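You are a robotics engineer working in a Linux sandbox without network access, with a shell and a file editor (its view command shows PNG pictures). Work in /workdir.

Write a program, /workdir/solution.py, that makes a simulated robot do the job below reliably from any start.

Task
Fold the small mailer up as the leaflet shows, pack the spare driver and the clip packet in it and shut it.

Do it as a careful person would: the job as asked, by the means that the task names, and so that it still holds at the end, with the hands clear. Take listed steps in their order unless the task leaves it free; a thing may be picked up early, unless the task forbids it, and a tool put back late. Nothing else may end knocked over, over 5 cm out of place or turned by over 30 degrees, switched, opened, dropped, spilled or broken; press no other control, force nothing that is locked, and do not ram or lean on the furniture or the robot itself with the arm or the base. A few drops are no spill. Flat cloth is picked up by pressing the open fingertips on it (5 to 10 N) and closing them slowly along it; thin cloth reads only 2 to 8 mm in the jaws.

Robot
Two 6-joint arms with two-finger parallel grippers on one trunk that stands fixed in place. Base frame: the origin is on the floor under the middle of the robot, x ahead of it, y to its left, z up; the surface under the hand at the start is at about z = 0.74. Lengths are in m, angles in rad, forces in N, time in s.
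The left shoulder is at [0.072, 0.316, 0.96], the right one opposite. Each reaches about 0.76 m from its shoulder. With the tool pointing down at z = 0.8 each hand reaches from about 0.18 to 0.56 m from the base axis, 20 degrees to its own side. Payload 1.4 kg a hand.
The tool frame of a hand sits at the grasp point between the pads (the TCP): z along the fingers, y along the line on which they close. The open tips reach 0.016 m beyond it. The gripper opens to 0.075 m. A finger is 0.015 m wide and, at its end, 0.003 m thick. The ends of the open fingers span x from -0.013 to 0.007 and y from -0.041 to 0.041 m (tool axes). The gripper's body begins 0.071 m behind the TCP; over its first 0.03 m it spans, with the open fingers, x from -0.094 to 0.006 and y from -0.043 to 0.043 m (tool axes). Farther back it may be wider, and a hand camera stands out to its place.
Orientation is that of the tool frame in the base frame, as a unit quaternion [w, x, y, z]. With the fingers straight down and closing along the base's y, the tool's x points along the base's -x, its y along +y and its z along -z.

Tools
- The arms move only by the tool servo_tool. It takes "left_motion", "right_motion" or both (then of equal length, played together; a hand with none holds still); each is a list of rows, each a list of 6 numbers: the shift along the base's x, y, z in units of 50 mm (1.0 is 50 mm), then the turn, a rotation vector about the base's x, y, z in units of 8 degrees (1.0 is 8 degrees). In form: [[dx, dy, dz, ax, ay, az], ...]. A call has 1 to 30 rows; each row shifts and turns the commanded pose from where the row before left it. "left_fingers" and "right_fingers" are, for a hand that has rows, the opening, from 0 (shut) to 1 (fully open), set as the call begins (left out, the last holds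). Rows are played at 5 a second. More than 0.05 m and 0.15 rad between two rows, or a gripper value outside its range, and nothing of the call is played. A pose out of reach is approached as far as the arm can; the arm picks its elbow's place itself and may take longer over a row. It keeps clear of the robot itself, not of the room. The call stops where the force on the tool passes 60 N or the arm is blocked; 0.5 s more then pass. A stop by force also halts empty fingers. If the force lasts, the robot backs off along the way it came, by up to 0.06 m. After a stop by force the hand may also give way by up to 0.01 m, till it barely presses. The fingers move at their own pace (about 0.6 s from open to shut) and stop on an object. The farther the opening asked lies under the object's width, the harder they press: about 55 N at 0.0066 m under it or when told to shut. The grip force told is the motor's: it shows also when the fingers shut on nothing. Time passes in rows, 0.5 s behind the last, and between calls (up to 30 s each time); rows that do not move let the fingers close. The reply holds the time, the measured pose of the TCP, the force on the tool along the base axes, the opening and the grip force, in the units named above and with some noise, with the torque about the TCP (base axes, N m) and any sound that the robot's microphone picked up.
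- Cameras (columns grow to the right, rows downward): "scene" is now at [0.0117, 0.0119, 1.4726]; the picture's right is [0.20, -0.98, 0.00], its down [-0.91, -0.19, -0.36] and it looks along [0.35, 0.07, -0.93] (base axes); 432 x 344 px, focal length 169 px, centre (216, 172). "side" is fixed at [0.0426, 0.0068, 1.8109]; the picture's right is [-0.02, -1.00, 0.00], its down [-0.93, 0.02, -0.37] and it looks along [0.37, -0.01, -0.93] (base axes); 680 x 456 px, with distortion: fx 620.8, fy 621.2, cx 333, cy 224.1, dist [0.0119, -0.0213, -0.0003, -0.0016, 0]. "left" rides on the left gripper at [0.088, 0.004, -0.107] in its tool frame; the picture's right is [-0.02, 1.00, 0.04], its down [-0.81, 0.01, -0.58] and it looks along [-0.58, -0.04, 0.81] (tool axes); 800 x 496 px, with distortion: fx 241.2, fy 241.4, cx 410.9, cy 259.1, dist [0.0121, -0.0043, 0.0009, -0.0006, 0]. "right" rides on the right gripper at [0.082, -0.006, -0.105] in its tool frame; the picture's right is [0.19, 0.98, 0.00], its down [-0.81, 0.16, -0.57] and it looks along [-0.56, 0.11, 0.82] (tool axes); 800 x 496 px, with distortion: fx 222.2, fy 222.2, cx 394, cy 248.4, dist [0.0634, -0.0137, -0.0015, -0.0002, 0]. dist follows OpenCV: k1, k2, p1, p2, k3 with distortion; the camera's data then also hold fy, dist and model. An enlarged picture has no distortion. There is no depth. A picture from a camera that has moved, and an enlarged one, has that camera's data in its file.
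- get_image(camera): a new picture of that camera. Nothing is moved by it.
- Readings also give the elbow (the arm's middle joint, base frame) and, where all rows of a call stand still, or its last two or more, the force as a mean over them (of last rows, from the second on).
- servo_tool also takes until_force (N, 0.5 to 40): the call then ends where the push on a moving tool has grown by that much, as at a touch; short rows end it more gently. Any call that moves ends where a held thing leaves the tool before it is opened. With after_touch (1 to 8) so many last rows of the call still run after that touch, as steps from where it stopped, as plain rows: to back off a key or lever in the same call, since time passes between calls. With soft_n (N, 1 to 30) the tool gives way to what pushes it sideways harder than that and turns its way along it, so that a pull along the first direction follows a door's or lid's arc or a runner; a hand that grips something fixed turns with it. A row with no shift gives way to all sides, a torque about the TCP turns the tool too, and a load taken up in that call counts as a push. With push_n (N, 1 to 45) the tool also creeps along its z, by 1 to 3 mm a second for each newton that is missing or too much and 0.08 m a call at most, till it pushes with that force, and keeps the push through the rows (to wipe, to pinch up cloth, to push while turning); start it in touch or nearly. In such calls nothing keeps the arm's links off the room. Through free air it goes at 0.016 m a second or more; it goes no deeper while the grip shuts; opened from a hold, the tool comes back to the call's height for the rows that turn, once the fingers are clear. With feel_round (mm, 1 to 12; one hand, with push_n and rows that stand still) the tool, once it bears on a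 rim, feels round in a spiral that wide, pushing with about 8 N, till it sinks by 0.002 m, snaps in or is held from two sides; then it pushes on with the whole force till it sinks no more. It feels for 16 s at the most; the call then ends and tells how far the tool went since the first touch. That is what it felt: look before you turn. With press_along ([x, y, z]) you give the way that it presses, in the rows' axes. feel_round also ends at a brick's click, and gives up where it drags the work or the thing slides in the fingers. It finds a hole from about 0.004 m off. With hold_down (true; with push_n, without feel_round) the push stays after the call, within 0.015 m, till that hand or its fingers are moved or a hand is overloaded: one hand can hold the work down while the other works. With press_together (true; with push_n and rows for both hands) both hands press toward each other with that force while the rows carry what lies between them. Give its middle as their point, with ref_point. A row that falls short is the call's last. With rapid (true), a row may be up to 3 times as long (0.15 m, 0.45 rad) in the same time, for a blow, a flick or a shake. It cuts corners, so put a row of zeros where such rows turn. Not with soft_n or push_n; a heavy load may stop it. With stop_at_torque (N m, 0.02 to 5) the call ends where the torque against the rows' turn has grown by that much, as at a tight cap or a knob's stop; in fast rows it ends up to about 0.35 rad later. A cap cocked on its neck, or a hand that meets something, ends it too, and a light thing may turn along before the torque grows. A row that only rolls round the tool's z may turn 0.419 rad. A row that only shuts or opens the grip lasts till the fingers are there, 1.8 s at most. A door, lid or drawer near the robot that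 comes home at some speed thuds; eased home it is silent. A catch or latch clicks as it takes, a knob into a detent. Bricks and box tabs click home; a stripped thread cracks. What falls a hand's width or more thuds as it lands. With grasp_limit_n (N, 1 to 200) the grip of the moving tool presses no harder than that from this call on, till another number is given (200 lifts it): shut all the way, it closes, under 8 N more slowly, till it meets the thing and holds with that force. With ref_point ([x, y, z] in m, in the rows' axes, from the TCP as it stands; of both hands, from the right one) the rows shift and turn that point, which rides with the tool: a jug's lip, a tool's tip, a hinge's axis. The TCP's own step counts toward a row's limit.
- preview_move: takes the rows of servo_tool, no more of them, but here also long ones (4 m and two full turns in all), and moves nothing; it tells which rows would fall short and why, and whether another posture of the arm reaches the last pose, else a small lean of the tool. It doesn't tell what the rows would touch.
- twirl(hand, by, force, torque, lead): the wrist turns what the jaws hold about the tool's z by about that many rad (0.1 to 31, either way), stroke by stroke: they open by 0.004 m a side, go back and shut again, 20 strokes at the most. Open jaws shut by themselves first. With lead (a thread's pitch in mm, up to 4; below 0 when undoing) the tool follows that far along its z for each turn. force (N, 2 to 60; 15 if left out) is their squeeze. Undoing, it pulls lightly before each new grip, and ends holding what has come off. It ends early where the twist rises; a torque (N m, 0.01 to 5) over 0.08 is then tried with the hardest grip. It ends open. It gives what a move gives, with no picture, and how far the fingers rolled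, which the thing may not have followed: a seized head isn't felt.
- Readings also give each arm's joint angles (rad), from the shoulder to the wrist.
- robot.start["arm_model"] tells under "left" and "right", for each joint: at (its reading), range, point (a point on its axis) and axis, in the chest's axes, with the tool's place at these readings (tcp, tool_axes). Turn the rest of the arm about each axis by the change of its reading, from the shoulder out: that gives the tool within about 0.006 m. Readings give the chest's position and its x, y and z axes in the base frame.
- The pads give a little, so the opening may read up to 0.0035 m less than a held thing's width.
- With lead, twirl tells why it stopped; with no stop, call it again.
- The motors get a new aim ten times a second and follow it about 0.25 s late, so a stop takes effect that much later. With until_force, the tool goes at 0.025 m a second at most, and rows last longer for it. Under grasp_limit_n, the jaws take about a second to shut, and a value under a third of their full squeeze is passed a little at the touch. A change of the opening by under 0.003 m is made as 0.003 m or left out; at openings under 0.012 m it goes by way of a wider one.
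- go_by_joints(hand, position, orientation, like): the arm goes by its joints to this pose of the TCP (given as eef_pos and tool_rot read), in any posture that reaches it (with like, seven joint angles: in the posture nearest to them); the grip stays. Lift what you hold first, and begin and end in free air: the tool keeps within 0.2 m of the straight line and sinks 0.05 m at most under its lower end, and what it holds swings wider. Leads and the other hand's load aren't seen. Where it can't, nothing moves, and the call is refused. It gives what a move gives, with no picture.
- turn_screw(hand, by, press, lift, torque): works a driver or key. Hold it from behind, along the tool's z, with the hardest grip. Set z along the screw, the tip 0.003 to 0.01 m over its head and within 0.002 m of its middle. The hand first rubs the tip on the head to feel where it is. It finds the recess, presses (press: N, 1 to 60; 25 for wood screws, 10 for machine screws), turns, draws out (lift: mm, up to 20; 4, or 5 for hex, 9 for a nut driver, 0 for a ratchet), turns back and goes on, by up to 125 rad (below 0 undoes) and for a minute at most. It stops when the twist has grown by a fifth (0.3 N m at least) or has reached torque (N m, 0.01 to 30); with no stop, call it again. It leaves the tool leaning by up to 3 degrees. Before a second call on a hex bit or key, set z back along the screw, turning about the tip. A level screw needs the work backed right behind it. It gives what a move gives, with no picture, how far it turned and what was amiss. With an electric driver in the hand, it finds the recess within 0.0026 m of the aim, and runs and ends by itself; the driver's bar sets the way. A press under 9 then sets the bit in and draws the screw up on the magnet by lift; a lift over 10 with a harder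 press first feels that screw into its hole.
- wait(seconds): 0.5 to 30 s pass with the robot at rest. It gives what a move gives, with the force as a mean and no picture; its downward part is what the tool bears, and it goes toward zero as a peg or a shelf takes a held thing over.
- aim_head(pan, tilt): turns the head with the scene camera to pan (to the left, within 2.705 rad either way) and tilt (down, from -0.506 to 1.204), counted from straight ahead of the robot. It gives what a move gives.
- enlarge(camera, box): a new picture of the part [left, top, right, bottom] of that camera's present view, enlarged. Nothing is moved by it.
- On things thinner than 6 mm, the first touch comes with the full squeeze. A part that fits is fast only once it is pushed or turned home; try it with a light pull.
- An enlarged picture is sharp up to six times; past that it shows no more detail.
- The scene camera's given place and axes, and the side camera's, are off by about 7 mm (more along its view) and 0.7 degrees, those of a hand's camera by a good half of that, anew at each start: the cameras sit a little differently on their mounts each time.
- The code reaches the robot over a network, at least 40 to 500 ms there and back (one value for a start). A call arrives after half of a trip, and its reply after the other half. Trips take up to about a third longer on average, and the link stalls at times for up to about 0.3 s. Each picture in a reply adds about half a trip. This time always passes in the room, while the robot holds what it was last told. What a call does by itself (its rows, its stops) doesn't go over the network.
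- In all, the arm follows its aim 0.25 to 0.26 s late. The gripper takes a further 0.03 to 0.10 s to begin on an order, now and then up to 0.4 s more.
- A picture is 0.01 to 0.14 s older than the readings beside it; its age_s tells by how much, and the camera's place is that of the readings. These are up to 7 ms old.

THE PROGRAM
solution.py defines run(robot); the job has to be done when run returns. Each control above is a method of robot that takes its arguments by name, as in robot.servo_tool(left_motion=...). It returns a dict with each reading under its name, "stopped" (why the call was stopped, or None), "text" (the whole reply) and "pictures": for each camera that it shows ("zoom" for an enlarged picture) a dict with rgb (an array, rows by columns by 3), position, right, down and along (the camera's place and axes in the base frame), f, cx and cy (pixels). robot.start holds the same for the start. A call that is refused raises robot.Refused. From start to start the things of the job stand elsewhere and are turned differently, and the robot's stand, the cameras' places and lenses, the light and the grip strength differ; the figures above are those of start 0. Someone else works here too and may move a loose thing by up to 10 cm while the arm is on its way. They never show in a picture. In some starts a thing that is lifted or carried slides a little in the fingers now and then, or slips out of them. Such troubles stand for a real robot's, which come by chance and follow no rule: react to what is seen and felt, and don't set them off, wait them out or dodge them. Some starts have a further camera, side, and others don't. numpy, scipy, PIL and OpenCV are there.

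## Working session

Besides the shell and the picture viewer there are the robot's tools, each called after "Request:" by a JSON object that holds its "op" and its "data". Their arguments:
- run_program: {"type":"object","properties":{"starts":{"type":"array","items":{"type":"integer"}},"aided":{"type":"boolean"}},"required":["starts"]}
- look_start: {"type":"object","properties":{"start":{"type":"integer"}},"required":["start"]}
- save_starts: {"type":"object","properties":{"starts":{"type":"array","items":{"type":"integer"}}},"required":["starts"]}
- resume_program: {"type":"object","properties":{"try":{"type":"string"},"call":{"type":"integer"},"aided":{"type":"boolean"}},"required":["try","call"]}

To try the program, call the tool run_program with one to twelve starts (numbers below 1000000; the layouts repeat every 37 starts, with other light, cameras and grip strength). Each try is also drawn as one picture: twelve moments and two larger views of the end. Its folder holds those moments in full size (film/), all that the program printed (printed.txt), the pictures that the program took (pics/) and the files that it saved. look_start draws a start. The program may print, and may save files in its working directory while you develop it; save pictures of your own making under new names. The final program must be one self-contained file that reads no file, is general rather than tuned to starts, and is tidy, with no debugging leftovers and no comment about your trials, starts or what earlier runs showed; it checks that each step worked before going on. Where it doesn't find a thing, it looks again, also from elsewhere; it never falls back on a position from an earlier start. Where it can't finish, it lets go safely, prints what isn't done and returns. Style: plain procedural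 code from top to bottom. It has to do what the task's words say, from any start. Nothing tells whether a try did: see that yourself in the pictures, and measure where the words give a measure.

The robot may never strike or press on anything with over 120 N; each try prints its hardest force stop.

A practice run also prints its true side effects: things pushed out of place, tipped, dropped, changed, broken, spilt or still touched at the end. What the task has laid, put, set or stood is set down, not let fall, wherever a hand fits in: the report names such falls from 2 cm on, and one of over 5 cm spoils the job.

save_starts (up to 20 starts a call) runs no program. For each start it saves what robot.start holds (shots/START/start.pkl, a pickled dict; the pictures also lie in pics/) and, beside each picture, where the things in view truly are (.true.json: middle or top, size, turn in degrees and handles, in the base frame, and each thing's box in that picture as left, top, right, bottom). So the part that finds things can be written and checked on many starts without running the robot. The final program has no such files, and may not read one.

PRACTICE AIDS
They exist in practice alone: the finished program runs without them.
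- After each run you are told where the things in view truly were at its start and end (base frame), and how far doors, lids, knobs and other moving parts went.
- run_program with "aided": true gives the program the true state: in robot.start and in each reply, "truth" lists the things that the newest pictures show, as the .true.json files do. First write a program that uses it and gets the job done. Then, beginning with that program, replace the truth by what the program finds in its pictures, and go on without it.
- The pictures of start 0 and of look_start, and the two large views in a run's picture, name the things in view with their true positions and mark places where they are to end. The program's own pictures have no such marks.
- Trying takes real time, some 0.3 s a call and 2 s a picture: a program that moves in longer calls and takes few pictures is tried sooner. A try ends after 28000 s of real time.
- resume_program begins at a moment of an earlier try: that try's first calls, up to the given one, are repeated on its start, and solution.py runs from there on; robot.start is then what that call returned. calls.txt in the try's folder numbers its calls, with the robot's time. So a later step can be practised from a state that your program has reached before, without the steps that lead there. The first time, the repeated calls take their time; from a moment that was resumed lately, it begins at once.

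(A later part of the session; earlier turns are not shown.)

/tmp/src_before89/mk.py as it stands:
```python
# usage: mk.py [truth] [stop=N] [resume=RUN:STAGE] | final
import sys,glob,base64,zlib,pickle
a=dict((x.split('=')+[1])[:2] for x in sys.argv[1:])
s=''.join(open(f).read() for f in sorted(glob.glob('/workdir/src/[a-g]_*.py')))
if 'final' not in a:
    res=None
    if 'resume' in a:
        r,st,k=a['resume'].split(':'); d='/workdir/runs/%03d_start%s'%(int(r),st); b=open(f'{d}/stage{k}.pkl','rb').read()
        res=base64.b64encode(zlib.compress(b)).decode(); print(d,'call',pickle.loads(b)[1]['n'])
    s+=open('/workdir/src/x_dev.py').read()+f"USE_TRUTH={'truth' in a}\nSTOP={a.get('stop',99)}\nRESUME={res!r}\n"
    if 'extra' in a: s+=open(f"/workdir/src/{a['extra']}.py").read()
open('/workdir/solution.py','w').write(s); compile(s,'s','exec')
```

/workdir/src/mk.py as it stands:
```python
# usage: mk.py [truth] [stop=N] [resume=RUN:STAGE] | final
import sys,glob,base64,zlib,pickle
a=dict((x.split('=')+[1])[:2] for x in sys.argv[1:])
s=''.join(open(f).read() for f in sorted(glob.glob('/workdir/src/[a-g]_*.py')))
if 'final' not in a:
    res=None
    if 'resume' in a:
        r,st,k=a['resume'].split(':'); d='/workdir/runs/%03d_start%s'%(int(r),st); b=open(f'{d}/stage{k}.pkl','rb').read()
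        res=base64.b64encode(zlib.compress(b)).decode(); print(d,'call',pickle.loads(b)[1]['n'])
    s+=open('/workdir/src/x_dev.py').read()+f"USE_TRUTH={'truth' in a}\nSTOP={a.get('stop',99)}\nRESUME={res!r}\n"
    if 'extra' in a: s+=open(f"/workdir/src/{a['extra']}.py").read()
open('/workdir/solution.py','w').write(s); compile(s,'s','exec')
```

```bash
cd /workdir && cat src/f_folds.py src/g_main.py
```

```text
# ---------------------------------------------------------------- the front and back wall

def expect(angles):
    """Note the folds that a step should leave; the next look checks them."""
    S['expected'].update(angles)


def pry(role, crease, out, camera, span, angle, side_lean=0):
    """Start a flap that lies flat: one finger stands at its crease, the other grips its edge and tilts it up."""
    out = np.array(out)
    s = np.sign(out @ [sin(camera), -cos(camera)])

    def way(tilt, z, down=0, inward=0, slack=0):
        lean = (3 - tilt) * out + side_lean * np.array([cos(camera), sin(camera)])
        bears = crease + (.3 * span * out if tilt < 1 else 0 * out)
        return loaded(at([*crease, z], camera, *lean, -s * (span + slack) / 2), [*(-inward * out), -down], [*bears, z])

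    approach(role, way(0, 90), jaws=span + 11)
    act(role, way(0, 10))
    act(role, [way(0, 1), way(0, 1, 5)], step=6)
    act(role, way(0, 1, 5), jaws=span, still=1)
    act(role, [way(0, 1, 17), way(0, 1, 34)], step=15)
    act(role, way(0, 1, 34, 4), jaws=0, grip=12, still=3)
    for k in (2, 4, 6, 8):
        act(role, [way(angle * n / 8, 1, 34, 4) for n in (k - 1, k)], step=10)
    wait(2)
    act(role, way(angle, 1, 17), jaws=span + 12, grip=200)
    act(role, [way(angle, 1, slack=12), way(angle - 5, 25, slack=12), way(3, 80)], step=20)


def start_tuck():
    expect({'tuck': 21})
    pry(L, (-20, 205), (0, 1), 180, 55.7, 39, 8)


def start_back_wall():
    """Slide a finger under the raised tuck and the lid, and lift them until the back crease gives."""
    def fork(p, lean, force=(0, 0, 0)):
        return at(p, 180, 0, lean, 37.5, force)

    def under(angle, force):
        point, push = on_panel('back', {'back': angle}, [20, 178, -CARD])
        return fork(point, np.interp(angle, [15, 75], [69, 38]), push * force)

    expect({'back': 35, 'lid': 0, 'tuck': S['folds']['tuck']})
    floor = at([60, 10, 2], 180, 0, -40, -2)
    hold_down(R, floor, 18)
    approach(L, fork([20, 300, 60], 60), jaws=75)
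    act(L, fork([20, 272, 8], 69))
    act(L, [fork([20, 235, 3], 69), fork([20, 200, 4], 69, [0, -1, 0]), fork([20, 180, 6], 69, [0, -1.5, .5])], step=12)
    act(L, [under(a, 1.5) for a in np.arange(7.5, 76, 7.5)], step=15)
    wait(3)
    act(L, [under(a, 0) for a in (60, 45, 33)] + [fork([20, 244, 123], 60)], step=25)
    ease_off(R, floor, 18)


def wall_angle(role, s):
    """How far the front (s = -1) or back wall is folded, going by the fingertip that pushes it."""
    _, y, z = apply(inv(S['box']) @ hand_pose(who(role)), [0, 0, TIP])
    return bearing([s * y - 51.5, z]) + 1


def push_against(role, path, hold, **args):
    """Push along a path while the other hand, which is at the waypoint hold, takes up most of the force along y."""
    other = None if hold is None else [loaded(hold, hold[:3, 4] - [0, .7 * way[1, 4], 0]) for way in path]
    act(role, path, other=other, **args)


def overfold(role, way, s, hold=None):
    """Push a wall on until it will spring back to upright, and give the crease time to set."""
    for force in range(8, 23, 2):
        angle = wall_angle(role, s)
        if angle > 150.5 + 2 * S['try']:
            break
        push_against(role, [way(angle + 4, force)], hold, step=12, still=2)
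    wait(5)
    push_against(role, [way(a, 0) for a in (145, 130, 110, 90, 70, 55)], hold, jaws=5, step=20)


def fold_back_wall():
    def way(angle, force):
        radius = np.interp(angle, [40, 90, 130], [105, 60, 54])
        point, push = on_panel('back', {'back': angle}, [40, 51.5 + radius, -2.5])
        return at(point, 180, 0, np.interp(angle, [90, 145], [62, 45]), -2, push * force * 50 / radius)

    expect({'back': 90, 'left back ear': -28, 'right back ear': -28})
    front = at([55, -90, 2], 170, 0, -56, -2)
    hold_down(R, front, 11, 70)
    act(R, loaded(front, [0, 2, -11]))
    approach(L, at([40, 290, 70], 180, 0, 62), jaws=0)
    act(L, [at([40, 260, 60], 180, 0, 62), way(25, 0)])
    act(L, [way(a - 2, a / 30) for a in range(30, 141, 10)] + [way(140, 5)], step=15)
    overfold(L, way, 1)
    ease_off(R, front, 11)
    act(L, at([20, 200, 120], 180, 0, 40))


def start_front_wall():
    expect({'front': 13})
    pry(R, (40, -47), (0, -1), 180, 62.4, 34, 10)


def fold_front_wall():
    def way(angle, force):
        point, push = on_panel('front', {'front': angle}, [48, -99, -2.5])
        return at(point, 180, np.interp(angle, [60, 120], [0, 11]),
                  np.interp(angle, [15, 45, 120, 160], [-54, -62, -58, -43]), 2, push * force)

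    expect({'front': 90, 'back': 80, 'left front ear': -28, 'right front ear': -28})
    approach(L, at([-190, 160, 140], 180, -10, 0), jaws=0)
    act(L, [at([-170, -10, 100], 180, -22, -5), at([-25, 3, 50], 180, -24, -7)])
    floor = at([-15, 15, 2], 180, -24, -7)
    hold_down(L, floor, 32, 25)
    approach(R, at([48, -190, 70], 180, 0, -50), jaws=0)
    act(R, [at([48, -130, 3], 180, 0, -54), at([48, -105, 1], 180, 0, -54)], step=15)
    angle, force = 10, 3.5
    for _ in range(12):
        push_against(R, [way(angle + 9, force), way(angle + 18, force)], pressed(floor, 32), step=12)
        behind, angle = angle + 18 - wall_angle(R, -1), wall_angle(R, -1)
        force = np.clip(force + .12 * behind, 3, 10)
        if angle > 126:
            break
    overfold(R, way, -1, pressed(floor, 32))
    act(R, at([30, -150, 80], 180, 0, -50), step=20)
    upright = at([-15, 15, 2], 180, -24, 2)
    act(L, [pressed(upright, force) for force in (20, 12, 3)], jaws=6, step=15)
    act(L, [pressed(upright, -3), at([-25, 5, 30], 180, -24, -5)], step=12)
    act(L, [at([-170, -10, 100], 180, -22, -5), at([-190, 160, 140], 180, -10, 0)])


def carry_mailer():
    """Take the mailer by its front wall, or by its lid while that wall is down, and slide it to its place."""
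    wall, way = 'front', at([-52, -51.5, 36], 180, -25, 0)
    if S['folds']['front'] < 70:
        wall, way = 'back', at([-62, 51.5, 115], 180, -40, 0)
    way = panel_pose(wall, S['folds']) @ inv(panel_pose(wall, {wall: 90})) @ way
    start, goal, clear = S['box'], S['place'], pose([-100, 0, 15]) @ drawn(way, 70)
    round_the_lid = at([-200, 100, 140], 180, -10, 0)
    approach(L, round_the_lid if abs(start[0, 0]) > .7 else clear, jaws=40)
    act(L, [clear, drawn(way, 70), way])
    close_jaws(who(L), placed(way), 15)
    if gap(who(L)) > .8:
        change = inv(start) @ goal
        go({who(L): [start @ frame(t * change[:3, 3], rz=t * bearing(change[:, 0])) @ inv(start) @ placed(way)
                     for t in np.linspace(0, 1, 3 + int(abs(bearing(change[:, 0])) / 6))[1:]]}, still=1)
        S['box'] = goal
    act(L, way, jaws=40, grip=200, still=1)
    act(L, [drawn(way, 70), clear])


# ---------------------------------------------------------------- the sides

EAR_ANGLES = (-40, 0, 45, 90, 135)
EAR_POSTURES = {  # the camera's bearing and the wrist's leans at those angles of the ear
    'front': ((210, -5, -38), (200, -15, -38), (220, -35, -30), (255, -48, -18), (265, -55, -13)),
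    'back': ((243, -52, 2), (243, -53, 7), (245, -55, 8), (270, -55, -22), (270, -55, -30))}
BESIDE = at([-190, -30, 120], 270, -20, -20)
FLOOR_HOLD = at([38, 0, 2], 345, 25, -20)


def start_side():
    expect({own('inner'): 18})
    pry(L, (-142, -22), (-1, 0), 270, 66.7, 38, 15)


def fold_ear(wall, s):
    ear = f'left {wall} ear'

    def way(angle, force):
        folds = {wall: np.interp(angle, [-50, 0, 90, 135], [82, 87, 87, 84]), ear: angle}
        point, push = on_panel(ear, folds, [-119.8, s * 62.5, -5])
        return at(point, *[np.interp(angle, EAR_ANGLES, v) for v in zip(*EAR_POSTURES[wall])], force=push * force)

    expect({own(wall + ' ear'): 87})
    entry = (210, -10, -30) if s < 0 else (260, -52, -5)
    act(L, [at([x, s * y, z], *entry) for x, y, z in ((-160, 90, 40), (-135, 102, 25), (-110, 98, 12))])
    act(L, [way(a, 1.5) for a in range(-30, 136, 15)], step=12)
    act(L, way(147 + 4 * s + 4 * S['try'], 2 + .3 * S['try']), step=12)
    wait(5)
    act(L, [way(a, 0) for a in (130, 110, 85, 65)] + [at([-160, 0, 40], 270, -50, -15)], step=20)


def fold_ears():
    floor = at([25, 0, 2], 0, 25, -12)
    hold_down(R, floor, 18)
    approach(L, at([-170, -110, 110], 240, -25, -25), jaws=0)
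    for wall, s in (('front', -1), ('back', 1)):
        if S['folds'][own(wall + ' ear')] < 81:
            fold_ear(wall, s)
    ease_off(R, floor, 18)


def raise_side():
    def way(x, z, lean, force=0):
        return at([x, -22, z], 270, -lean, 0, 2, np.array([.5, 0, .8]) * force)

    expect({own('outer'): 35, own('inner'): 20})
    hold_down(R, FLOOR_HOLD, 18)
    approach(L, way(-250, 50, 40), jaws=0)
    act(L, way(-230, 4, 54))
    act(L, way(-204, 1, 54), step=12)
    arc = (-198, 15, 56), (-187, 35, 60), (-172, 55, 62), (-152, 75, 62), (-125, 90, 62), (-95, 97, 55)
    act(L, [way(*point, 1) for point in arc], step=10)
    wait(4)
    act(L, [way(-125, 90, 55), way(-200, 55, 65)])
    ease_off(R, FLOOR_HOLD, 18)


def crease_side():
    """Pinch the side at the top of its outer wall and bend it there, so that it will roll at both creases."""
    def way(outer, slope, off=0):
        point, _ = on_panel('left outer', {'left outer': outer}, [-146.4, -15, 0])
        return frame(point, ry=slope - 90) @ at([0, 0, off], 270, 0, -28)

    outer = S['folds'][own('outer')]
    slope = outer + S['folds'][own('top')] + S['folds'][own('inner')]
    expect({own('outer'): 32, own('top'): 45, own('inner'): 15})
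    approach(L, way(outer, slope - 20, 90), jaws=36)
    act(L, way(outer, slope, 80))
    act(L, way(outer, slope), step=15)
    act(L, way(outer, slope), jaws=0, still=2)
    act(L, [way(33, 70), way(30, 85), way(24, 100), way(17, 113)], step=8)
    wait(6)
    act(L, [way(24, 100), way(32, 90)], step=8)
    act(L, way(32, 90), jaws=30, still=1)
    act(L, [way(32, 88, 80), BESIDE])


def straighten_walls():
    """Nudge the front and back wall upright, so that their ears lie low enough for the side to roll over."""
    def behind_wing(angle, x=-114, force=0):
        return at(on_panel('back', {'back': angle}, [x, 168, -7])[0], 270, -55, -15, force=[0, -force, 0])

    def before_front(x, y, force=0):
        return at([x, y, 45], 180, -25, -20, force=[0, force, 0])

    hold_down(R, FLOOR_HOLD, 18)
    if S['folds']['back'] < 85:
        expect({'back': 90})
        approach(L, at([-220, 0, 110], 270, -45, -15), jaws=0)
        act(L, [behind_wing(52, -170), behind_wing(52)])
        act(L, [behind_wing(70), behind_wing(93, force=1 + .5 * S['try'])], step=15)
        act(L, [behind_wing(72), behind_wing(72, -220)])
    if S['folds']['front'] < 85:
        expect({'front': 88})
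        approach(L, at([-220, -90, 100], 225, -25, -20), jaws=0)
        act(L, [before_front(-150, -100), before_front(-70, -100), before_front(-70, -75)])
        act(L, [before_front(-70, -58), before_front(-70, -55, 1.5 + S['try'])], step=8)
        act(L, [before_front(-70, -100), before_front(-150, -100)])
    ease_off(R, FLOOR_HOLD, 18)


def astride_side(x, z, lean, span=44, force=(0, 0, 0)):
    """Waypoint with the outer fingertip at x and z, and the force at the inner one."""
    way = frame([x, -4, z], ry=-lean) @ at([0, 0, 0], 270, 0, -28, span / 2)
    return loaded(way, force, apply(way, [0, -span / 2, TIP]))


def roll_side():
    """Stand the outer wall up with one finger while the other rolls the inner wall over the ears."""
    way = astride_side
    hold_down(R, FLOOR_HOLD, 18)
    approach(L, way(-200, 100, 40), jaws=44)
    act(L, [way(-175, 20, 66), way(-135, 12, 68), way(-124, 21, 66, force=(.5, 0, .5)),
            way(-110, 35, 60, force=(1, 0, 0))], step=12)
    act(L, [way(-89, 40, 50, force=(2, 0, 0)), way(-89, 40, 30, force=(2, 0, 0)),
            way(-89, 38, 22, force=(1.5, 0, -2))], step=8)
    act(L, [way(-89, 30, 16, force=(1.5, 0, -2)), way(-89, 24, 12, force=(1.5, 0, -3)),
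            way(-89.5, 7, 7, force=(1, 0, -3))], step=8)
    lock_side()


def regrip_side():
    hold_down(R, FLOOR_HOLD, 18)
    approach(L, pose([0, -20, 0]) @ astride_side(-98, 90, 6, 32), jaws=32)
    act(L, astride_side(-98, 10, 3, 32), step=15)
    lock_side()


def lock_side():
    """Squeeze the rolled wall, rocking so that its tab rides over the floor, then push the tab into its slot."""
    way, clicks = astride_side, S['clicks']
    expect({own('outer'): 90, own('top'): 81, own('inner'): 98})
    act(L, way(-89.5, 7, 1, 32, (.5, 0, -1)), jaws=32, still=1)
    act(L, way(-89.8, 11, -1, 26), jaws=0, grip=30, still=3)
    for lean in (9, 0, 8, 0, 7, 0):
        span = gap(who(L))
        if span < 9.3 and lean:
            break
        act(L, way(-89.8, 11, lean, max(span - 6, 9.6)), jaws=0, grip=30 if span > 15 else 50, turn_step=3, still=1)
    for lean, grip, force in ((-7, 50, 20), (-7, 25, 24), (-4, 12, 24), (0, 12, 2)):
        act(L, way(-89.8, 9, lean, 9.6, (0, 0, -force)), jaws=0, grip=grip, step=20, turn_step=4, still=2)
    act(L, way(-90, 10, 6, 10), jaws=55, grip=200, still=2)
    act(L, pose([0, -20, 0]) @ way(-90, 90, 10, 10))
    ease_off(R, FLOOR_HOLD, 18)
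    ridge = at([-83, -3, 62], 200, -10, -25)
    act(L, raised(ridge, 30), jaws=0)
    act(L, [raised(ridge, 6)] + [loaded(ridge, [f / 10, 0, -f]) for f in (0, 6, 14 + S['try'])], step=8, still=2)
    act(L, [pressed(ridge, 4), raised(ridge, 10), raised(ridge, 40)], step=15)
    if S['clicks'] > clicks:
        S['locked'].add(who(L))
        expect({'front': 89.3, 'back': 91.2, own('front ear'): 89.5, own('back ear'): 89.5})


# ---------------------------------------------------------------- the lid

LID_GRIP = mirrored(at([-52, 51.5, 105], 0, -55, 0))
WING_PINCH = at([-47, 50, 105], 0, -55, 0)
RIDGE_HOLD = at([85, 0, 60], 250, 15, -4)
BACKSTOP = at([10, 61, 49], 290, 62, 0, force=(0, -.6, 0))
TUCK_ANGLES = (10, 45, 90, 135, 170)
TUCK_POSTURES = (290, -70, -20), (290, -55, -12), (280, -40, -20), (270, -30, -45), (260, -25, -55)


def grip_lid():
    """Pinch the upright lid from the side, and bring the mailer back to its place by it."""
    approach(R, at([210, 0, 170], 230, 40, -10), jaws=40)
    way = with_lid(LID_GRIP, S['folds']['lid'])
    act(R, drawn(way, 120))
    act(R, way, step=20)
    act(R, way, jaws=0, still=2)
    S['box'] = S['place']
    act(R, LID_GRIP, step=10, still=2)


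def release_lid():
    act(R, LID_GRIP, jaws=40, still=1)
    act(R, drawn(LID_GRIP, 130))


def push_flap(path, **args):
    """Push a flap of the lid while the hand that holds the lid takes up the force."""
    act(L, path, other=[loaded(LID_GRIP, -way[:3, 4], way[:3, 5]) for way in path], **args)


def sweep_flap(way, goal, force):
    """Push a flap round to the goal. Where the fingertip lags, wait for it and push harder. Returns the last force."""
    angle = 0
    for _ in range(14):
        aim = min(angle + 24, goal)
        path = [way((angle + aim) / 2, force), way(aim, force)]
        push_flap(path, step=12)
        behind = lag(L, path[1]) @ path[1][:3, 4] / force
        angle, force = aim - np.clip(2 * (behind - 4), 0, 24), np.clip(force + .15 * (behind - 1), 3, 9)
        if angle == goal:
            break
    return force


def fold_tuck():
    """Fold the tuck only so far that it still springs against the front wall: that holds the lid shut."""
    def way(angle, force, off=4):
        point, push = on_panel('tuck', {'back': 90, 'tuck': angle}, [-20, 244, -off])
        return at(point, *[np.interp(angle, TUCK_ANGLES, v) for v in zip(*TUCK_POSTURES)], force=push * force)

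    expect({'tuck': 65})
    above = at([-140, 0, 230], 280, -55, -20)
    grip_lid()
    approach(L, above, jaws=0)
    act(L, raised(way(5, 0, 12), 45))
    act(L, way(5, 0, 12), step=20)
    sweep_flap(way, 113 + 6 * S['try'], 4.5 + S['try'])
    wait(5)
    push_flap([way(a, 0) for a in range(110, 29, -20)], step=20)
    act(L, above)
    release_lid()


def pinch_wing():
    """Sweep a wing round with one finger and pinch it flat against the lid: then two layers are in the jaws."""
    def way(angle, force, jaws=75, off=4):
        point, push = on_panel('left wing', {'back': 90, 'left wing': angle}, [-107, 156.5, -off])
        return at(point, 0, -55, 0, jaws / 2 + 1.5, push * force)

    approach(L, drawn(way(0, 0, off=15), 70), jaws=75)
    for attempt in range(3):
        act(L, way(0, 0, off=15), step=20)
        force = sweep_flap(way, 150, 3.5 + attempt)
        for jaws in (60, 45, 30, 15):
            push_flap([way(150 + (75 - jaws) / 4, force, jaws)], jaws=jaws)
        act(L, pose([0, -1.5, 0]) @ WING_PINCH, jaws=0, other=LID_GRIP, still=2)
        wait(4)
        if gap(who(L)) > 3.6:
            return
        act(L, WING_PINCH, jaws=75, still=2)
        act(L, [drawn(WING_PINCH, 130), drawn(way(0, 0, off=15), 70)])
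    raise InterruptedError('the wing slips off the finger')


def with_lid(way, angle):
    """A waypoint on the upright lid, carried along as the lid swings to an angle."""
    return panel_pose('lid', {'back': 90, 'lid': angle}) @ inv(panel_pose('lid', {'back': 90})) @ way


def fold_wings():
    """Fold both wings, and while both hands pinch them, bend the lid's own crease."""
    expect({'lid': 24, 'left wing': 103, 'right wing': 103})
    S['flip'] = False
    grip_lid()
    pinch_wing()
    release_lid()
    S['flip'] = True
    pinch_wing()
    act_both([pressed(with_lid(WING_PINCH, a), 3) for a in range(9, 55, 9)], step=12)
    wait(5)
    act_both([with_lid(WING_PINCH, a) for a in (45, 35, 24)], step=12)
    clear = with_lid(pose([0, -28, 0]) @ WING_PINCH, 24)
    act_both(clear, jaws=75, step=10, still=1)
    act_both(drawn(clear, 90), step=12)


def square_wing():
    """A pinched wing leans inward. Reach in under the tuck and draw it out until it stands square."""
    def way(x):
        return at(on_panel('lid', S['folds'], [x, 157, 37])[0], 160, -20, -58)

    expect({own('wing'): 90})
    hold_down(R, RIDGE_HOLD, 7)
    approach(L, drawn(way(-55), 90), jaws=0)
    act(L, way(-50), step=15)
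    act(L, way(-68.5), step=8, still=1)
    act(L, [way(-55), drawn(way(-55), 90)], step=15)
    ease_off(R, pose([5, 0, 0]) @ RIDGE_HOLD, 7)


def nudge_wings():
    """Push the wings in a little, lest they catch on the side walls."""
    way = at(on_panel('lid', S['folds'], [-80 + 2 * S['try'], 168, 33])[0], 0, -55, 0)
    approach(L, drawn(way, 90), jaws=0)
    approach(R, mirrored(drawn(way, 90)), jaws=0)
    act_both([drawn(way, 20), way], step=10, still=1)
    act_both(drawn(way, 110))


def tuck_in():
    """Fold the tuck in with one finger, close the other on the lid, and steer the tuck in behind the front wall.
    The other hand lies behind the box, so that it doesn't slide away."""
    def on_tuck(lid, tuck, jaws=75, share=1):
        point, push = on_panel('tuck', {'back': 90, 'lid': lid, 'tuck': tuck}, [16, 239, -CARD])
        way = frame(point, rx=np.interp(tuck, [65, 112], [2, 12])) @ at([0, 0, 0], 180, -25, 0, -jaws / 2)
        return loaded(way, share * push * np.interp(tuck, [62, 112], [1, 3.5]) + extra)

    def on_lid(lid, jaws, inward, down=1.3, tilt=None):
        T = panel_pose('lid', {'back': 90, 'lid': lid})
        tilt = np.interp(lid, [40, 60], [12, 24]) if tilt is None else tilt
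        way = frame(apply(T, [16, 180, -CARD]), rx=tilt) @ at([0, 0, 0], 180, -25, 0, jaws / 2)
        return loaded(way, T[:3, :3] @ [0, -inward, down])

    def too_high():
        return -lag(L, on_lid(72, jaws, 0))[2]

    if S['try'] and S['folds']['lid'] < 36:
        nudge_wings()
    extra = np.zeros(3)
    start = S['folds']['lid'] + S['folds']['back'] - 90, S['folds']['tuck']
    expect({'front': 90, 'back': 90.5, 'lid': 90, 'tuck': 88, 'left wing': 90, 'right wing': 90})
    approach(R, pose([0, -30, 0]) @ drawn(BACKSTOP, 140), jaws=0)
    act(R, [pose([0, 6, 0]) @ drawn(BACKSTOP, d) for d in (110, 0)] + [pressed(BACKSTOP, 0)], step=20)
    approach(L, pose([-120, 0, 50]) @ pressed(on_tuck(*start), 0), jaws=75)
    act(L, [pose([-40, 0, 0]) @ raised(on_tuck(*start), 30), raised(on_tuck(*start), 8)])
    for angles in np.linspace(start, (40, 112), 4):
        push_against(L, [on_tuck(*angles)], BACKSTOP, step=6)
        extra = np.clip(extra + .1 * lag(L, on_tuck(*angles)), -2, 2)
    for jaws in (65, 55, 46, 40):
        push_against(L, [on_tuck(40, 112, jaws, .8)], BACKSTOP, jaws=jaws)
    jaws = 30 if S['try'] else 33
    push_against(L, [on_lid(a, jaws, 3.2 + .5 * S['try']) for a in (45, 52, 58, 64, 72)], BACKSTOP, jaws=jaws, step=6, still=1)
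    for down in (2.5, 4, 5, 6):
        if not 2 < too_high() < 24:
            break
        if too_high() > 11 and down > 2.5:  # the tuck stands on the front wall
            jaws -= 4
        push_against(L, [on_lid(72, jaws, 2.5, down)], BACKSTOP, jaws=jaws, still=1)
    if too_high() > 11:
        raise InterruptedError('the lid is stuck')
    for jaws, tilt in ((39, 14), (50, 5), (75, 5)):
        act(L, on_lid(74, jaws, 1.4, 2.2, tilt), jaws=jaws, other=pressed(BACKSTOP, 0))
    act(L, [on_lid(a, 75, 1, down, 5) for a, down in ((80, 3), (90, 4), (91, 8), (91, 13))], step=8)
    act(R, [pose([0, 6, 0]) @ drawn(BACKSTOP, d) for d in (0, 130)], step=20)
    wait(6)
    act(L, [on_lid(90, 75, 0, 4, 5), on_lid(88, 75, 0, 0, 5), raised(on_lid(88, 75, 0, 0, 5), 100)], step=12)


def press_lid():
    def way(lid, force):
        return pressed(at(on_panel('lid', {'back': 90, 'lid': lid}, [0, 185, -3])[0], 180, -15, 0), force)

    start = S['folds']['lid']
    expect({'lid': 90, 'tuck': 88})
    approach(L, raised(way(start, 0), 50), jaws=0)
    act(L, [way(start, 0), way(90, 4), way(91, 14)], step=8)
    wait(8)
    ease_off(L, way(90, 0), 14)


# ---------------------------------------------------------------- the job

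def perform(step):
    """Do a step, or let go if it is cut short, and bring the hands back to their sides."""
    for action in (step, stand_by, stand_by):
        try:
            action()
            if action is stand_by:
                return
        except (InterruptedError, S['robot'].Refused):
            let_go()
    raise RuntimeError("the hands can't be drawn back")


def bring_to_place():
    """Carry the mailer to its place, if it has strayed from there and can be gripped."""
    for _ in range(4):
        off = inv(S['place']) @ S['box']
        if norm(off[:2, 3]) < 25 and abs(bearing(off[:, 0])) < 7 or S['folds']['back'] < 65 or S['folds']['tuck'] > 45:
            return
        perform(carry_mailer)
        look()
    raise RuntimeError("it can't be brought to its place")


def work_through(failure, *stages):
    """Each stage is a step and a test of its result. Always do the step after the last result that shows."""
    tries, S['try'] = [0] * len(stages), 0
    while True:
        k = max([k + 1 for k, (_, done) in enumerate(stages) if done()], default=0)
        if k == len(stages):
            return
        if tries[k] == 4:
            raise RuntimeError(failure)
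        S['try'] = tries[k]
        tries[k] += 1
        bring_to_place()
        perform(stages[k][0])
        look()


def folded(angle, *names):
    return lambda: all(S['folds'][name] >= angle for name in names)


def stands(wall):
    return lambda: S['folds'][wall] >= 86 - 2 * S['try']


def side_started():
    return on_panel(own('inner'), S['folds'], [-208 * SIDE[who(L)], 0, 0])[0][2] > 7


def side_rolled():
    outer, top, inner = (S['folds'][own(name)] for name in ('outer', 'top', 'inner'))
    return outer > 80 and outer + top + inner > 255


def tuck_inside():
    """A tuck that rests on the outside of the front wall pushes the lid far open."""
    return S['folds']['lid'] > 64


def is_shut():
    return S['folds']['lid'] > 88.5 - 1.5 * S['try']


def clear_table():
    for name in (DRIVER, PACKET):
        find_item(name)
    for name in (DRIVER, PACKET) * 6:
        if not is_parked(name):
            stand_by(WIDE, 180)
            perform(lambda: park(name))
            find_item(DRIVER)
            find_item(PACKET)
    if not (is_parked(DRIVER) and is_parked(PACKET)):
        raise RuntimeError('there is no room to fold the mailer')


def place_blank():
    """Make room, bring the blank to its working place and look at it there."""
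    clear_table()
    yaw = 0 if S['box'][0, 0] > 0 else 180
    slide_to(turning_place(), None, 50)
    slide_to(turning_place(), yaw, 60)
    slide_to(apply(working_place(yaw), MIDDLE), yaw, 10)
    return sight_closely()


def fold_box():
    S['flip'] = S['box'][0, 0] < 0
    S['place'] = working_place(180 * S['flip'])
    work_through("the back wall doesn't stay up", (start_tuck, folded(8, 'tuck')),
                 (start_back_wall, folded(18, 'back')), (fold_back_wall, stands('back')))
    work_through("the front wall doesn't stay up", (start_front_wall, folded(6, 'front')),
                 (fold_front_wall, stands('front')))
    S['place'] = working_place(-90)
    bring_to_place()
    for S['flip'] in (False, True):
        work_through("a side can't be lifted", (start_side, side_started))
    for S['flip'] in (False, True):
        work_through("the ears don't stay in", (fold_ears, folded(79, own('front ear'), own('back ear'))))
    for S['flip'] in (True, False):
        creased = folded(30, own('top'))
        work_through("a side wall doesn't lock", (start_side, side_started), (raise_side, folded(18, own('outer'))),
                     (crease_side, creased), (straighten_walls, lambda: creased() and folded(83, 'front', 'back')()),
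                     (roll_side, side_rolled), (regrip_side, lambda: side_rolled() and who(L) in S['locked']))


def pack_box():
    for name in (DRIVER, PACKET):
        find_item(name)
        for _ in range(6):
            if is_packed(name):
                break
            bring_to_place()
            perform(lambda: pack(name) if handy_grip(S['items'][name]) else park(name))
            look()
            find_item(name)
        else:
            raise RuntimeError(f"the {name} can't be packed")


def shut_box():
    S['flip'] = False
    work_through("the tuck doesn't stay folded", (fold_tuck, folded(50, 'tuck')))
    work_through("the wings don't stay folded", (fold_wings, folded(55, 'left wing', 'right wing')))
    for S['flip'] in (True, False):
        perform(square_wing)
        look()
    work_through("the lid doesn't stay shut", (tuck_in, tuck_inside), (press_lid, is_shut))


def run(robot):
    S.update(robot=robot, reply=robot.start, clicks=0, flip=False, table=741, head=np.zeros(6), rounds=[],
             cal=dict.fromkeys(SIDE, CAL_MEAN), trims=dict.fromkeys(SIDE, 0), tips={L: [], R: []},
             colours={}, items={}, folds=dict.fromkeys(PANELS, 0), expected={}, locked=set())
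    S['cmd'] = {h: reading(h) for h in SIDE}
    left_to_do = 'folded, packed and shut'
    try:
        stand_by(WIDE, 180)
        call('aim_head', pan=0, tilt=1.0)
        find_blank()
        calibrate_from(sight_from_above)
        stand_by(WIDE, 180)
        S['edge'] = find_table_edge()
        calibrate_from(place_blank)
        fold_box()
        left_to_do = 'packed and shut'
        pack_box()
        left_to_do = 'shut'
        shut_box()
    except (RuntimeError, InterruptedError, robot.Refused) as trouble:
        let_go()
        print(f'The mailer is not {left_to_do}: {trouble}.')
```

```bash
cd /workdir && python3 src/mk.py && cat src/a_arm.py src/b_model.py
```

```text
"""Fold the small mailer, pack the spare driver and the clip packet in it, and shut it.

Lengths are in mm and forces in N. Angles are in degrees, joint angles in rad.
The mailer's frame lies in the middle of its floor, with y toward the lid and z up.
Each fold is written for one side; with S['flip'] set it is mirrored and the hands swap roles.
"""
from itertools import product

import cv2
import numpy as np
from numpy.linalg import inv, norm
from scipy.ndimage import map_coordinates
from scipy.optimize import least_squares
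from scipy.spatial.transform import Rotation

S = {}  # what is known at present: readings, calibration, the mailer's pose and its folds


# ---------------------------------------------------------------- geometry

def sin(a):
    return np.sin(np.radians(a))


def cos(a):
    return np.cos(np.radians(a))


def bearing(v):
    return np.degrees(np.arctan2(v[1], v[0]))


def pose(p, R=np.eye(3)):
    T = np.eye(4)
    T[:3, :3], T[:3, 3] = R, p
    return T


def rot(v):
    """Rotation matrix of a rotation vector in rad."""
    return cv2.Rodrigues(np.array(v, float))[0]


def rotvec(R):
    return Rotation.from_matrix(R).as_rotvec()


def frame(p=(0, 0, 0), rx=0, ry=0, rz=0):
    """Pose at p, turned by a rotation vector in degrees."""
    return pose(p, rot(np.radians([rx, ry, rz])))


def twist(x):
    return pose(x[:3], rot(x[3:]))


def apply(T, points):
    return np.asarray(points) @ T[:3, :3].T + T[:3, 3]


# ---------------------------------------------------------------- the arms

L, R = 'left', 'right'
SIDE = {L: 1, R: -1}
OTHER = {L: R, R: L}
TIP = 17.5  # from the TCP to the fingertips
WRIST = np.array([44, 0, 166.2])  # from the wrist to the TCP, in tool axes
LIMITS = np.array([[-2.58, 2.58], [-1.53, 2.05], [0.40, 3.05], [-1.53, 1.53], [-1.53, 1.53], [-2.05, 2.05]])
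STIFFNESS = np.array([80, 80, 80, 10, 10, 10.])  # N m / rad, of the motors
FLEX = np.array([.001, .001, .0018, .0055, .0055, .0055])  # rad / N m, which the motors don't read
LEAD = 130  # the farthest that a command may lie from the hand, or the arm counts as blocked
# An arm's calibration: 6 joint offsets, its mount's pose, 4 joints' sag, and its camera's pose.
CAL_MEAN = np.r_[np.zeros(12), FLEX[1:5], np.zeros(6)]
CAL_SPREAD = np.r_[[.012] * 3, [.035] * 3, [5] * 3, [.007] * 3, .001, .001, .003, .003, [4] * 3, [.006] * 3]


def chain(h, q):
    """The TCP's pose at joint angles q, with a point on each joint's axis and the axes."""
    shoulder = np.array([60, 300 * SIDE[h], 960.])
    turned = rot([0, 0, q[0]])
    out, across, up = turned.T
    forearm = q[1] + q[2] - .2402
    p1 = shoulder + 20 * out
    p2 = p1 + 264 * (np.sin(q[1]) * out + np.cos(q[1]) * up)
    p3 = p2 + 252.3 * (np.sin(forearm) * out + np.cos(forearm) * up)
    pitched = turned @ rot([0, q[1] + q[2] + q[3], 0])
    p4 = p3 + 74 * pitched[:, 2]
    tool = pitched @ rot([q[4], 0, 0]) @ rot([0, 0, q[5]])
    return (pose(p4 + tool @ WRIST, tool), np.array([shoulder, p1, p2, p3, p4, p4]),
            np.array([up, across, across, across, pitched[:, 0], tool[:, 2]]))


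def joints(h, T):
    """The joint angles that bring the TCP to T."""
    w = apply(T, -WRIST) - [60, 300 * SIDE[h], 960]
    swing = np.arctan2(w[1], w[0])
    tool = rot([0, 0, -swing]) @ T[:3, :3]
    pitch = np.arctan2(tool[0, 2], tool[2, 2]) % (2 * np.pi)
    r, z = np.hypot(w[0], w[1]) - 20 - 74 * np.sin(pitch), w[2] - 74 * np.cos(pitch)
    bend = np.arccos(np.clip((r * r + z * z - 264 ** 2 - 252.3 ** 2) / (2 * 264 * 252.3), -1, 1))
    lift = np.arctan2(r, z) - np.arctan2(252.3 * np.sin(bend), 264 + 252.3 * np.cos(bend))
    return np.array([swing, lift, bend + .2402, pitch - lift - bend - .2402,
                     -np.arcsin(np.clip(tool[1, 2], -1, 1)), np.arctan2(tool[1, 0], tool[1, 1])])


def margin(h, T):
    """How far, in rad, the joints stay from their limits at T."""
    q = joints(h, T)
    return min((q - LIMITS[:, 0]).min(), (LIMITS[:, 1] - q).min())


def posture(h, T):
    """The joint angles at T, and the torques of the arm's own weight on the joints."""
    q = joints(h, T)
    _, P, axes = chain(h, q)
    motor = P[4] + 40 * axes[5]
    middles = np.array([(P[1] + P[2]) / 2, (P[2] + P[3]) / 2, (P[3] + P[4]) / 2, motor, .7 * motor + .3 * T[:3, 3]])
    weights = 9.8 * np.array([1.3, 1, .45, .4, .6])
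    torques = np.zeros(6)
    for j in range(1, 6):
        moment = weights[j - 1:] @ (middles[j - 1:] - P[j]) / 1000
        torques[j] = moment[0] * axes[j, 1] - moment[1] * axes[j, 0]
    return q, torques


def true_pose(h, q, torques, cal):
    """Where the TCP truly is when the motors read q."""
    mount = pose([60, 300 * SIDE[h], 920])
    bent = q + cal[:6] + np.r_[0, cal[12:16], 0] * torques
    return mount @ twist(cal[6:12]) @ inv(mount) @ chain(h, bent)[0]


def reading(h):
    return pose(1000 * np.array(S['reply'][h + '_eef_pos']),
                Rotation.from_quat(np.roll(S['reply'][h + '_tool_rot'], -1)).as_matrix())


def hand_pose(h):
    """Where the TCP truly is now, with the arm bent by what it presses on."""
    q, torques = posture(h, reading(h))
    return true_pose(h, q - FLEX * STIFFNESS * (joints(h, S['cmd'][h]) - q), torques, S['cal'][h])


# ---------------------------------------------------------------- moving
# A waypoint is a 4 x 6 array: the TCP's pose, the force to exert and the point where it acts.

def at(p, camera, lean_x=0, lean_y=0, finger=0, force=(0, 0, 0)):
    """Waypoint with a fingertip at p. The hand's camera is on the side with the given bearing, the
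    wrist leans toward x and y, and finger tells how far along the tool's y that fingertip is."""
    T = frame(p, -lean_y, lean_x) @ frame(rz=camera) @ frame(rx=180) @ pose([0, -finger, -TIP])
    return np.c_[T, [*force, 0], [*p, 1]]


def loaded(way, force, point=None):
    """The same waypoint with another force."""
    return np.c_[way[:, :4], [*force, 0], way[:, 5] if point is None else [*point, 1]]


def pressed(way, force):
    return loaded(way, [0, 0, -force])


def raised(way, height):
    return pose([0, 0, height]) @ pressed(way, 0)


def drawn(way, distance):
    """The waypoint drawn back along the fingers."""
    return pose(-distance * way[:3, 2]) @ pressed(way, 0)


def mirrored(way):
    return np.diag([-1., 1, 1, 1]) @ way @ np.diag([1., -1, 1, 1, 1, 1])


def within_limits(h, T, point):
    """The joint angles for T, or, where the joints don't allow it, for T turned a little about the point."""
    def misses(q):
        change = chain(h, q)[0] @ inv(T)
        return np.r_[apply(change, point) - point, 20 * rotvec(change[:3, :3])]

    if margin(h, T) > 0:
        return joints(h, T)
    fit = least_squares(misses, np.clip(joints(h, T), *(LIMITS + [.01, -.01]).T), bounds=LIMITS.T, max_nfev=20)
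    if norm(fit.fun) > 5:
        raise InterruptedError('a pose is out of reach')
    return fit.x


def command(h, way):
    """The pose to command so that the soft arm comes to the waypoint and exerts its force."""
    T = goal = way[:, :4]
    for _ in range(3):
        q, torques = posture(h, T)
        T = chain(h, q)[0] @ inv(true_pose(h, q, torques, S['cal'][h])) @ goal
    point = apply(T @ inv(goal), way[:3, 5])
    q = within_limits(h, T, point)
    T, P, axes = chain(h, q)
    ahead = np.cross(axes, point - P) @ way[:3, 4] / 1000 * (1 / STIFFNESS + FLEX)
    lead = norm(chain(h, q + ahead)[0][:3, 3] - T[:3, 3])
    return chain(h, np.clip(q + ahead * LEAD / max(lead, LEAD), *LIMITS.T))[0]


def call(name, **args):
    reply = getattr(S['robot'], name)(**args)
    if 'left_eef_pos' in reply:
        S['reply'] = reply
    S['clicks'] += reply['text'].count('click')
    return reply


def play(goals, step, turn_step, still, args):
    """Send the rows that lead each hand through its commanded poses. Returns why it ended early, or ''."""
    rows = {h: [] for h in goals}
    for i in range(max(map(len, goals.values()))):
        shifts = {}
        for h, poses in goals.items():
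            start, end = S['cmd'][h], poses[min(i, len(poses) - 1)]
            shifts[h] = np.r_[end[:3, 3] - start[:3, 3], np.degrees(rotvec(end[:3, :3] @ start[:3, :3].T))]
            S['cmd'][h] = end
        n = 1 + int(max(max(norm(d[:3]) / step, norm(d[3:]) / turn_step) for d in shifts.values()))
        for h, d in shifts.items():
            rows[h] += [(d / n / [50, 50, 50, 8, 8, 8]).tolist()] * n
    rows = {h + '_motion': own + [[0] * 6] * still for h, own in rows.items()}
    for first in range(0, max(map(len, rows.values())), 30):
        reply = call('servo_tool', **{key: own[first:first + 30] for key, own in rows.items()}, **args)
        if reply['stopped'] or 'out of reach' in reply['text']:
            S['cmd'].update({h: reading(h) for h in (SIDE if reply['stopped'] else goals)})
            return reply['stopped'] or 'a pose is out of reach'
    return ''


def go(paths, jaws=None, grip=None, step=30, turn_step=7, still=0):
    """Move the hands through waypoints in the base frame. jaws holds openings, grip limits their force."""
    args = {h + '_fingers': min(gap / 75, 1) for h, gap in (jaws or {}).items()}
    if grip:
        args['grasp_limit_n'] = grip
    goals = {h: [command(h, way) for way in np.reshape(path, (-1, 4, 6))] for h, path in paths.items()}
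    ends = {h: [goals[h][-1] if h in goals else S['cmd'][h]] for h in SIDE}
    for _ in range(3):
        why = play(goals, step, turn_step, still, args)
        if 'left the tool' not in why:
            break
        goals = ends  # card that gives way in the jaws also ends a call, and both hands slacken
    if why:
        raise InterruptedError(why)


def who(role):
    return OTHER[role] if S['flip'] else role


def placed(path):
    """Waypoints given in the mailer's frame, in the base frame."""
    return S['box'] @ (mirrored(np.array(path)) if S['flip'] else np.array(path))


def act(role, path, jaws=None, other=None, **args):
    """Move one hand, and with other the second one too, through waypoints in the mailer's frame."""
    h = who(role)
    paths = {h: placed(path)} if other is None else {h: placed(path), OTHER[h]: placed(other)}
    go(paths, None if jaws is None else {h: jaws}, **args)


def act_both(path, jaws=None, **args):
    """Move the two hands as mirror images of each other."""
    go({who(L): placed(path), who(R): placed(mirrored(np.array(path)))},
       None if jaws is None else {L: jaws, R: jaws}, **args)


def shortfall(h, way):
    """By how much the fingertip has stayed short of a waypoint."""
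    return way[:3, 5] - apply(hand_pose(h) @ inv(way[:, :4]), way[:3, 5])


def lag(role, way):
    """The shortfall from a waypoint in the mailer's frame."""
    return shortfall(who(role), placed(way)) @ S['box'][:3, :3] * [-1 if S['flip'] else 1, 1, 1]


def gap(h):
    return 1000 * S['reply'][h + '_finger_gap']


def wait(seconds):
    call('wait', seconds=seconds)


def close_jaws(h, way, grip):
    """Shut the jaws with a limited force, and wait until they have stopped."""
    for _ in range(6):
        before = gap(h)
        go({h: way}, {h: 0}, grip=grip, still=3)
        if before - gap(h) < 1:
            return


def trim(h):
    """In free air the readings show what is being commanded; keep the own count in line with them."""
    error = inv(S['cmd'][h]) @ reading(h)
    if norm(error[:3, 3]) > 12 or norm(rotvec(error[:3, :3])) > .04:
        S['trims'][h] = 0
    S['trims'][h] = min(S['trims'][h] + 1, 8)
    S['cmd'][h] = S['cmd'][h] @ twist(np.r_[error[:3, 3], rotvec(error[:3, :3])] / S['trims'][h])


def swing_to(h, way):
    """Waypoints along a straight line to way, turning the wrist the way round that its joints allow."""
    start = hand_pose(h)
    q0, q1 = joints(h, start), joints(h, way)
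    path = []
    for t in (1 / 3, 2 / 3):
        swung = chain(h, q0 * (1 - t) + q1 * t)[0]
        straight = pose(start[:3, 3] * (1 - t) + way[:3, 3] * t, swung[:3, :3])
        path.append((straight if margin(h, straight) > .05 else swung) @ inv(way[:, :4]) @ way)
    return path + [way]


def approach(role, way, jaws):
    """Bring a hand through free air to a waypoint in the mailer's frame."""
    h = who(role)
    go({h: swing_to(h, placed(way))}, {h: jaws}, step=40)


def hold_down(role, way, force, run_up=110):
    """Set a fingertip on the card and keep pressing."""
    approach(role, drawn(way, run_up), jaws=0)
    act(role, drawn(way, 7))
    way = pose(lag(role, drawn(way, 7)) * [.7, .7, 0]) @ way
    act(role, [way, pressed(way, 3)], step=6)
    if lag(role, way)[2] > 6:
        raise InterruptedError('the finger has missed the card')
    act(role, [pressed(way, force * k / 3) for k in (1, 2, 3)], step=15)


def ease_off(role, way, force):
    """End what hold_down began and draw the hand back. The jaws part, lest card be caught between them."""
    act(role, [pressed(way, f) for f in (force * 2 / 3, force / 3, 3)], jaws=6, step=20)
    act(role, [pressed(way, -3), raised(drawn(way, 30), 10)], step=12)
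    act(role, raised(drawn(way, 90), 10))


def stand_by(place=(330, 340, 170), camera=125):
    """Bring both hands, open, to their own sides, with their cameras toward the middle."""
    x, y, z = place
    go({h: swing_to(h, at([x, s * y, S['table'] + z], s * camera)) for h, s in SIDE.items()},
       {L: 75, R: 75}, grip=200, step=40, still=1)
    for h in SIDE:
        trim(h)


def let_go():
    """Take the force off both hands, open them, draw them back, lift them over the lid and swing them aside."""
    jaws = {h: gap(h) + 25 if gap(h) > 1 else 6 for h in SIDE}
    for (back, lift, swing), h in product(((0, 0, 0), (80, 0, 0), (0, 1, 0), (0, 1, 1)), SIDE):
        q = joints(h, hand_pose(h) @ pose([0, 0, -back]))
        q[1] -= lift * np.clip((S['table'] + 300 - hand_pose(h)[2, 3]) / 450, 0, .6)
        q[0] -= swing * SIDE[h] * min(SIDE[h] * q[0], 0)
        T = chain(h, np.clip(q, *LIMITS.T))[0]
        try:
            go({h: np.c_[T, np.zeros(4), T[:, 3]]}, {h: jaws[h]}, grip=200, step=15 + 20 * swing, still=2)
        except (InterruptedError, S['robot'].Refused):
            continue
        if swing:
            trim(h)


# ---------------------------------------------------------------- the mailer

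def mailer_panels():
    """For each panel of the flat blank: its parent, a point on its crease, the direction away from the
    crease, and its corners."""
    halves = {
        'floor': (None, (0, 0), (0, 0), [(88.3, -51.5), (88.3, 51.5)]),
        'front': ('floor', (0, -51.5), (0, -1), [(84.8, -109.4), (84.8, -51)]),
        'back': ('floor', (0, 51.5), (0, 1), [(84.8, 51), (84.8, 109.4)]),
        'lid': ('back', (0, 109.4), (0, 1), [(77, 109), (77, 209)]),
        'tuck': ('lid', (0, 209), (0, 1), [(72.4, 208.5), (72.4, 242), (66, 254), (53, 260.7)])}
    sided = {
        'front ear': ('front', 84.8, [(84.3, -54.8), (132, -54.8), (132, -91), (106.8, -105.8), (84.3, -107.2)]),
        'back ear': ('back', 84.8, [(84.3, 54.8), (132, 54.8), (132, 91), (106.8, 105.8), (84.3, 107.2)]),
        'outer': ('floor', 88.3, [(87.8, -52.9), (146.4, -52.9), (146.4, 52.9), (87.8, 52.9)]),
        'top': ('outer', 146.4, [(145.4, -48.7), (154, -48.5), (154, 48.5), (145.4, 48.7)]),
        'inner': ('top', 153, [(152.5, -48.5), (208.7, -45.6), (208.7, 45.6), (152.5, 48.5)]),
        'wing': ('lid', 77, [(76.5, 112.3), (92.6, 116.7), (110, 131.5), (125.9, 154.4), (125.9, 184.7), (76.5, 202.6)])}
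    panels = {name: (parent, point, way, np.array(half + [(-x, y) for x, y in half[::-1]]))
              for name, (parent, point, way, half) in halves.items()}
    for (side, s), (name, (parent, x, corners)) in product(SIDE.items(), sided.items()):
        parent = parent if parent in halves else f'{side} {parent}'
        panels[f'{side} {name}'] = (parent, (-s * x, 0), (-s, 0), np.array(corners) * [-s, 1])
    return panels


PANELS = mailer_panels()
CARD = 1.5  # half of the card's thickness
HALF_OUTLINE = [
    (0, -98.3), (5.5, -99.8), (9.6, -103.9), (11.1, -109.4), (84.8, -109.4), (85, -107.2), (106.8, -105.8),
    (132.1, -91.2), (132.1, -58.8), (128, -54.8), (84.8, -54.8), (84.8, -51.5), (88.2, -51.5), (94, -52.9),
    (146.3, -52.9), (146.3, -48.7), (208.7, -45.6), (208.7, -10.2), (211.9, -7.8), (211.9, 7.8), (208.7, 10.2),
    (208.7, 45.6), (146.3, 48.7), (146.3, 52.9), (94, 52.9), (88.2, 51.5), (84.8, 51.5), (84.8, 54.8), (128, 54.8),
    (132.1, 58.8), (132.1, 91.2), (106.8, 105.8), (85, 107.2), (84.8, 109.4), (77, 109.4), (77, 112.3),
    (85.5, 113.6), (92.6, 116.7), (101.4, 122.8), (110, 131.5), (120, 144.6), (125.9, 154.4), (125.9, 184.7),
    (77, 202.6), (77, 209), (72.4, 209), (72.4, 238.5), (71, 246.5), (66.2, 254), (58.7, 259.1), (50.7, 260.7)]
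OUTLINE = np.array([(x, y, CARD) for x, y in HALF_OUTLINE] + [(-x, y, CARD) for x, y in HALF_OUTLINE[:0:-1]])
MIDDLE = np.array([0, 50, 0])  # of the flat blank


def panel_pose(name, folds):
    """Takes a point of a panel from its place in the flat blank to its place in the folded mailer."""
    parent, (x, y), (dx, dy), _ = PANELS[name]
    if parent is None:
        return np.eye(4)
    angle = folds.get(name, 0)
    return panel_pose(parent, folds) @ frame([x, y, 0], angle * dy, -angle * dx) @ pose([-x, -y, 0])


def on_panel(name, folds, point):
    """A point of a panel when so folded, and the direction in which a push folds it further."""
    T = panel_pose(name, folds)
    return apply(T, point), T[:3, 2]


def own(name):
    """The name of such a panel on the side that is being worked on."""
    return f'{who(L)} {name}'
```

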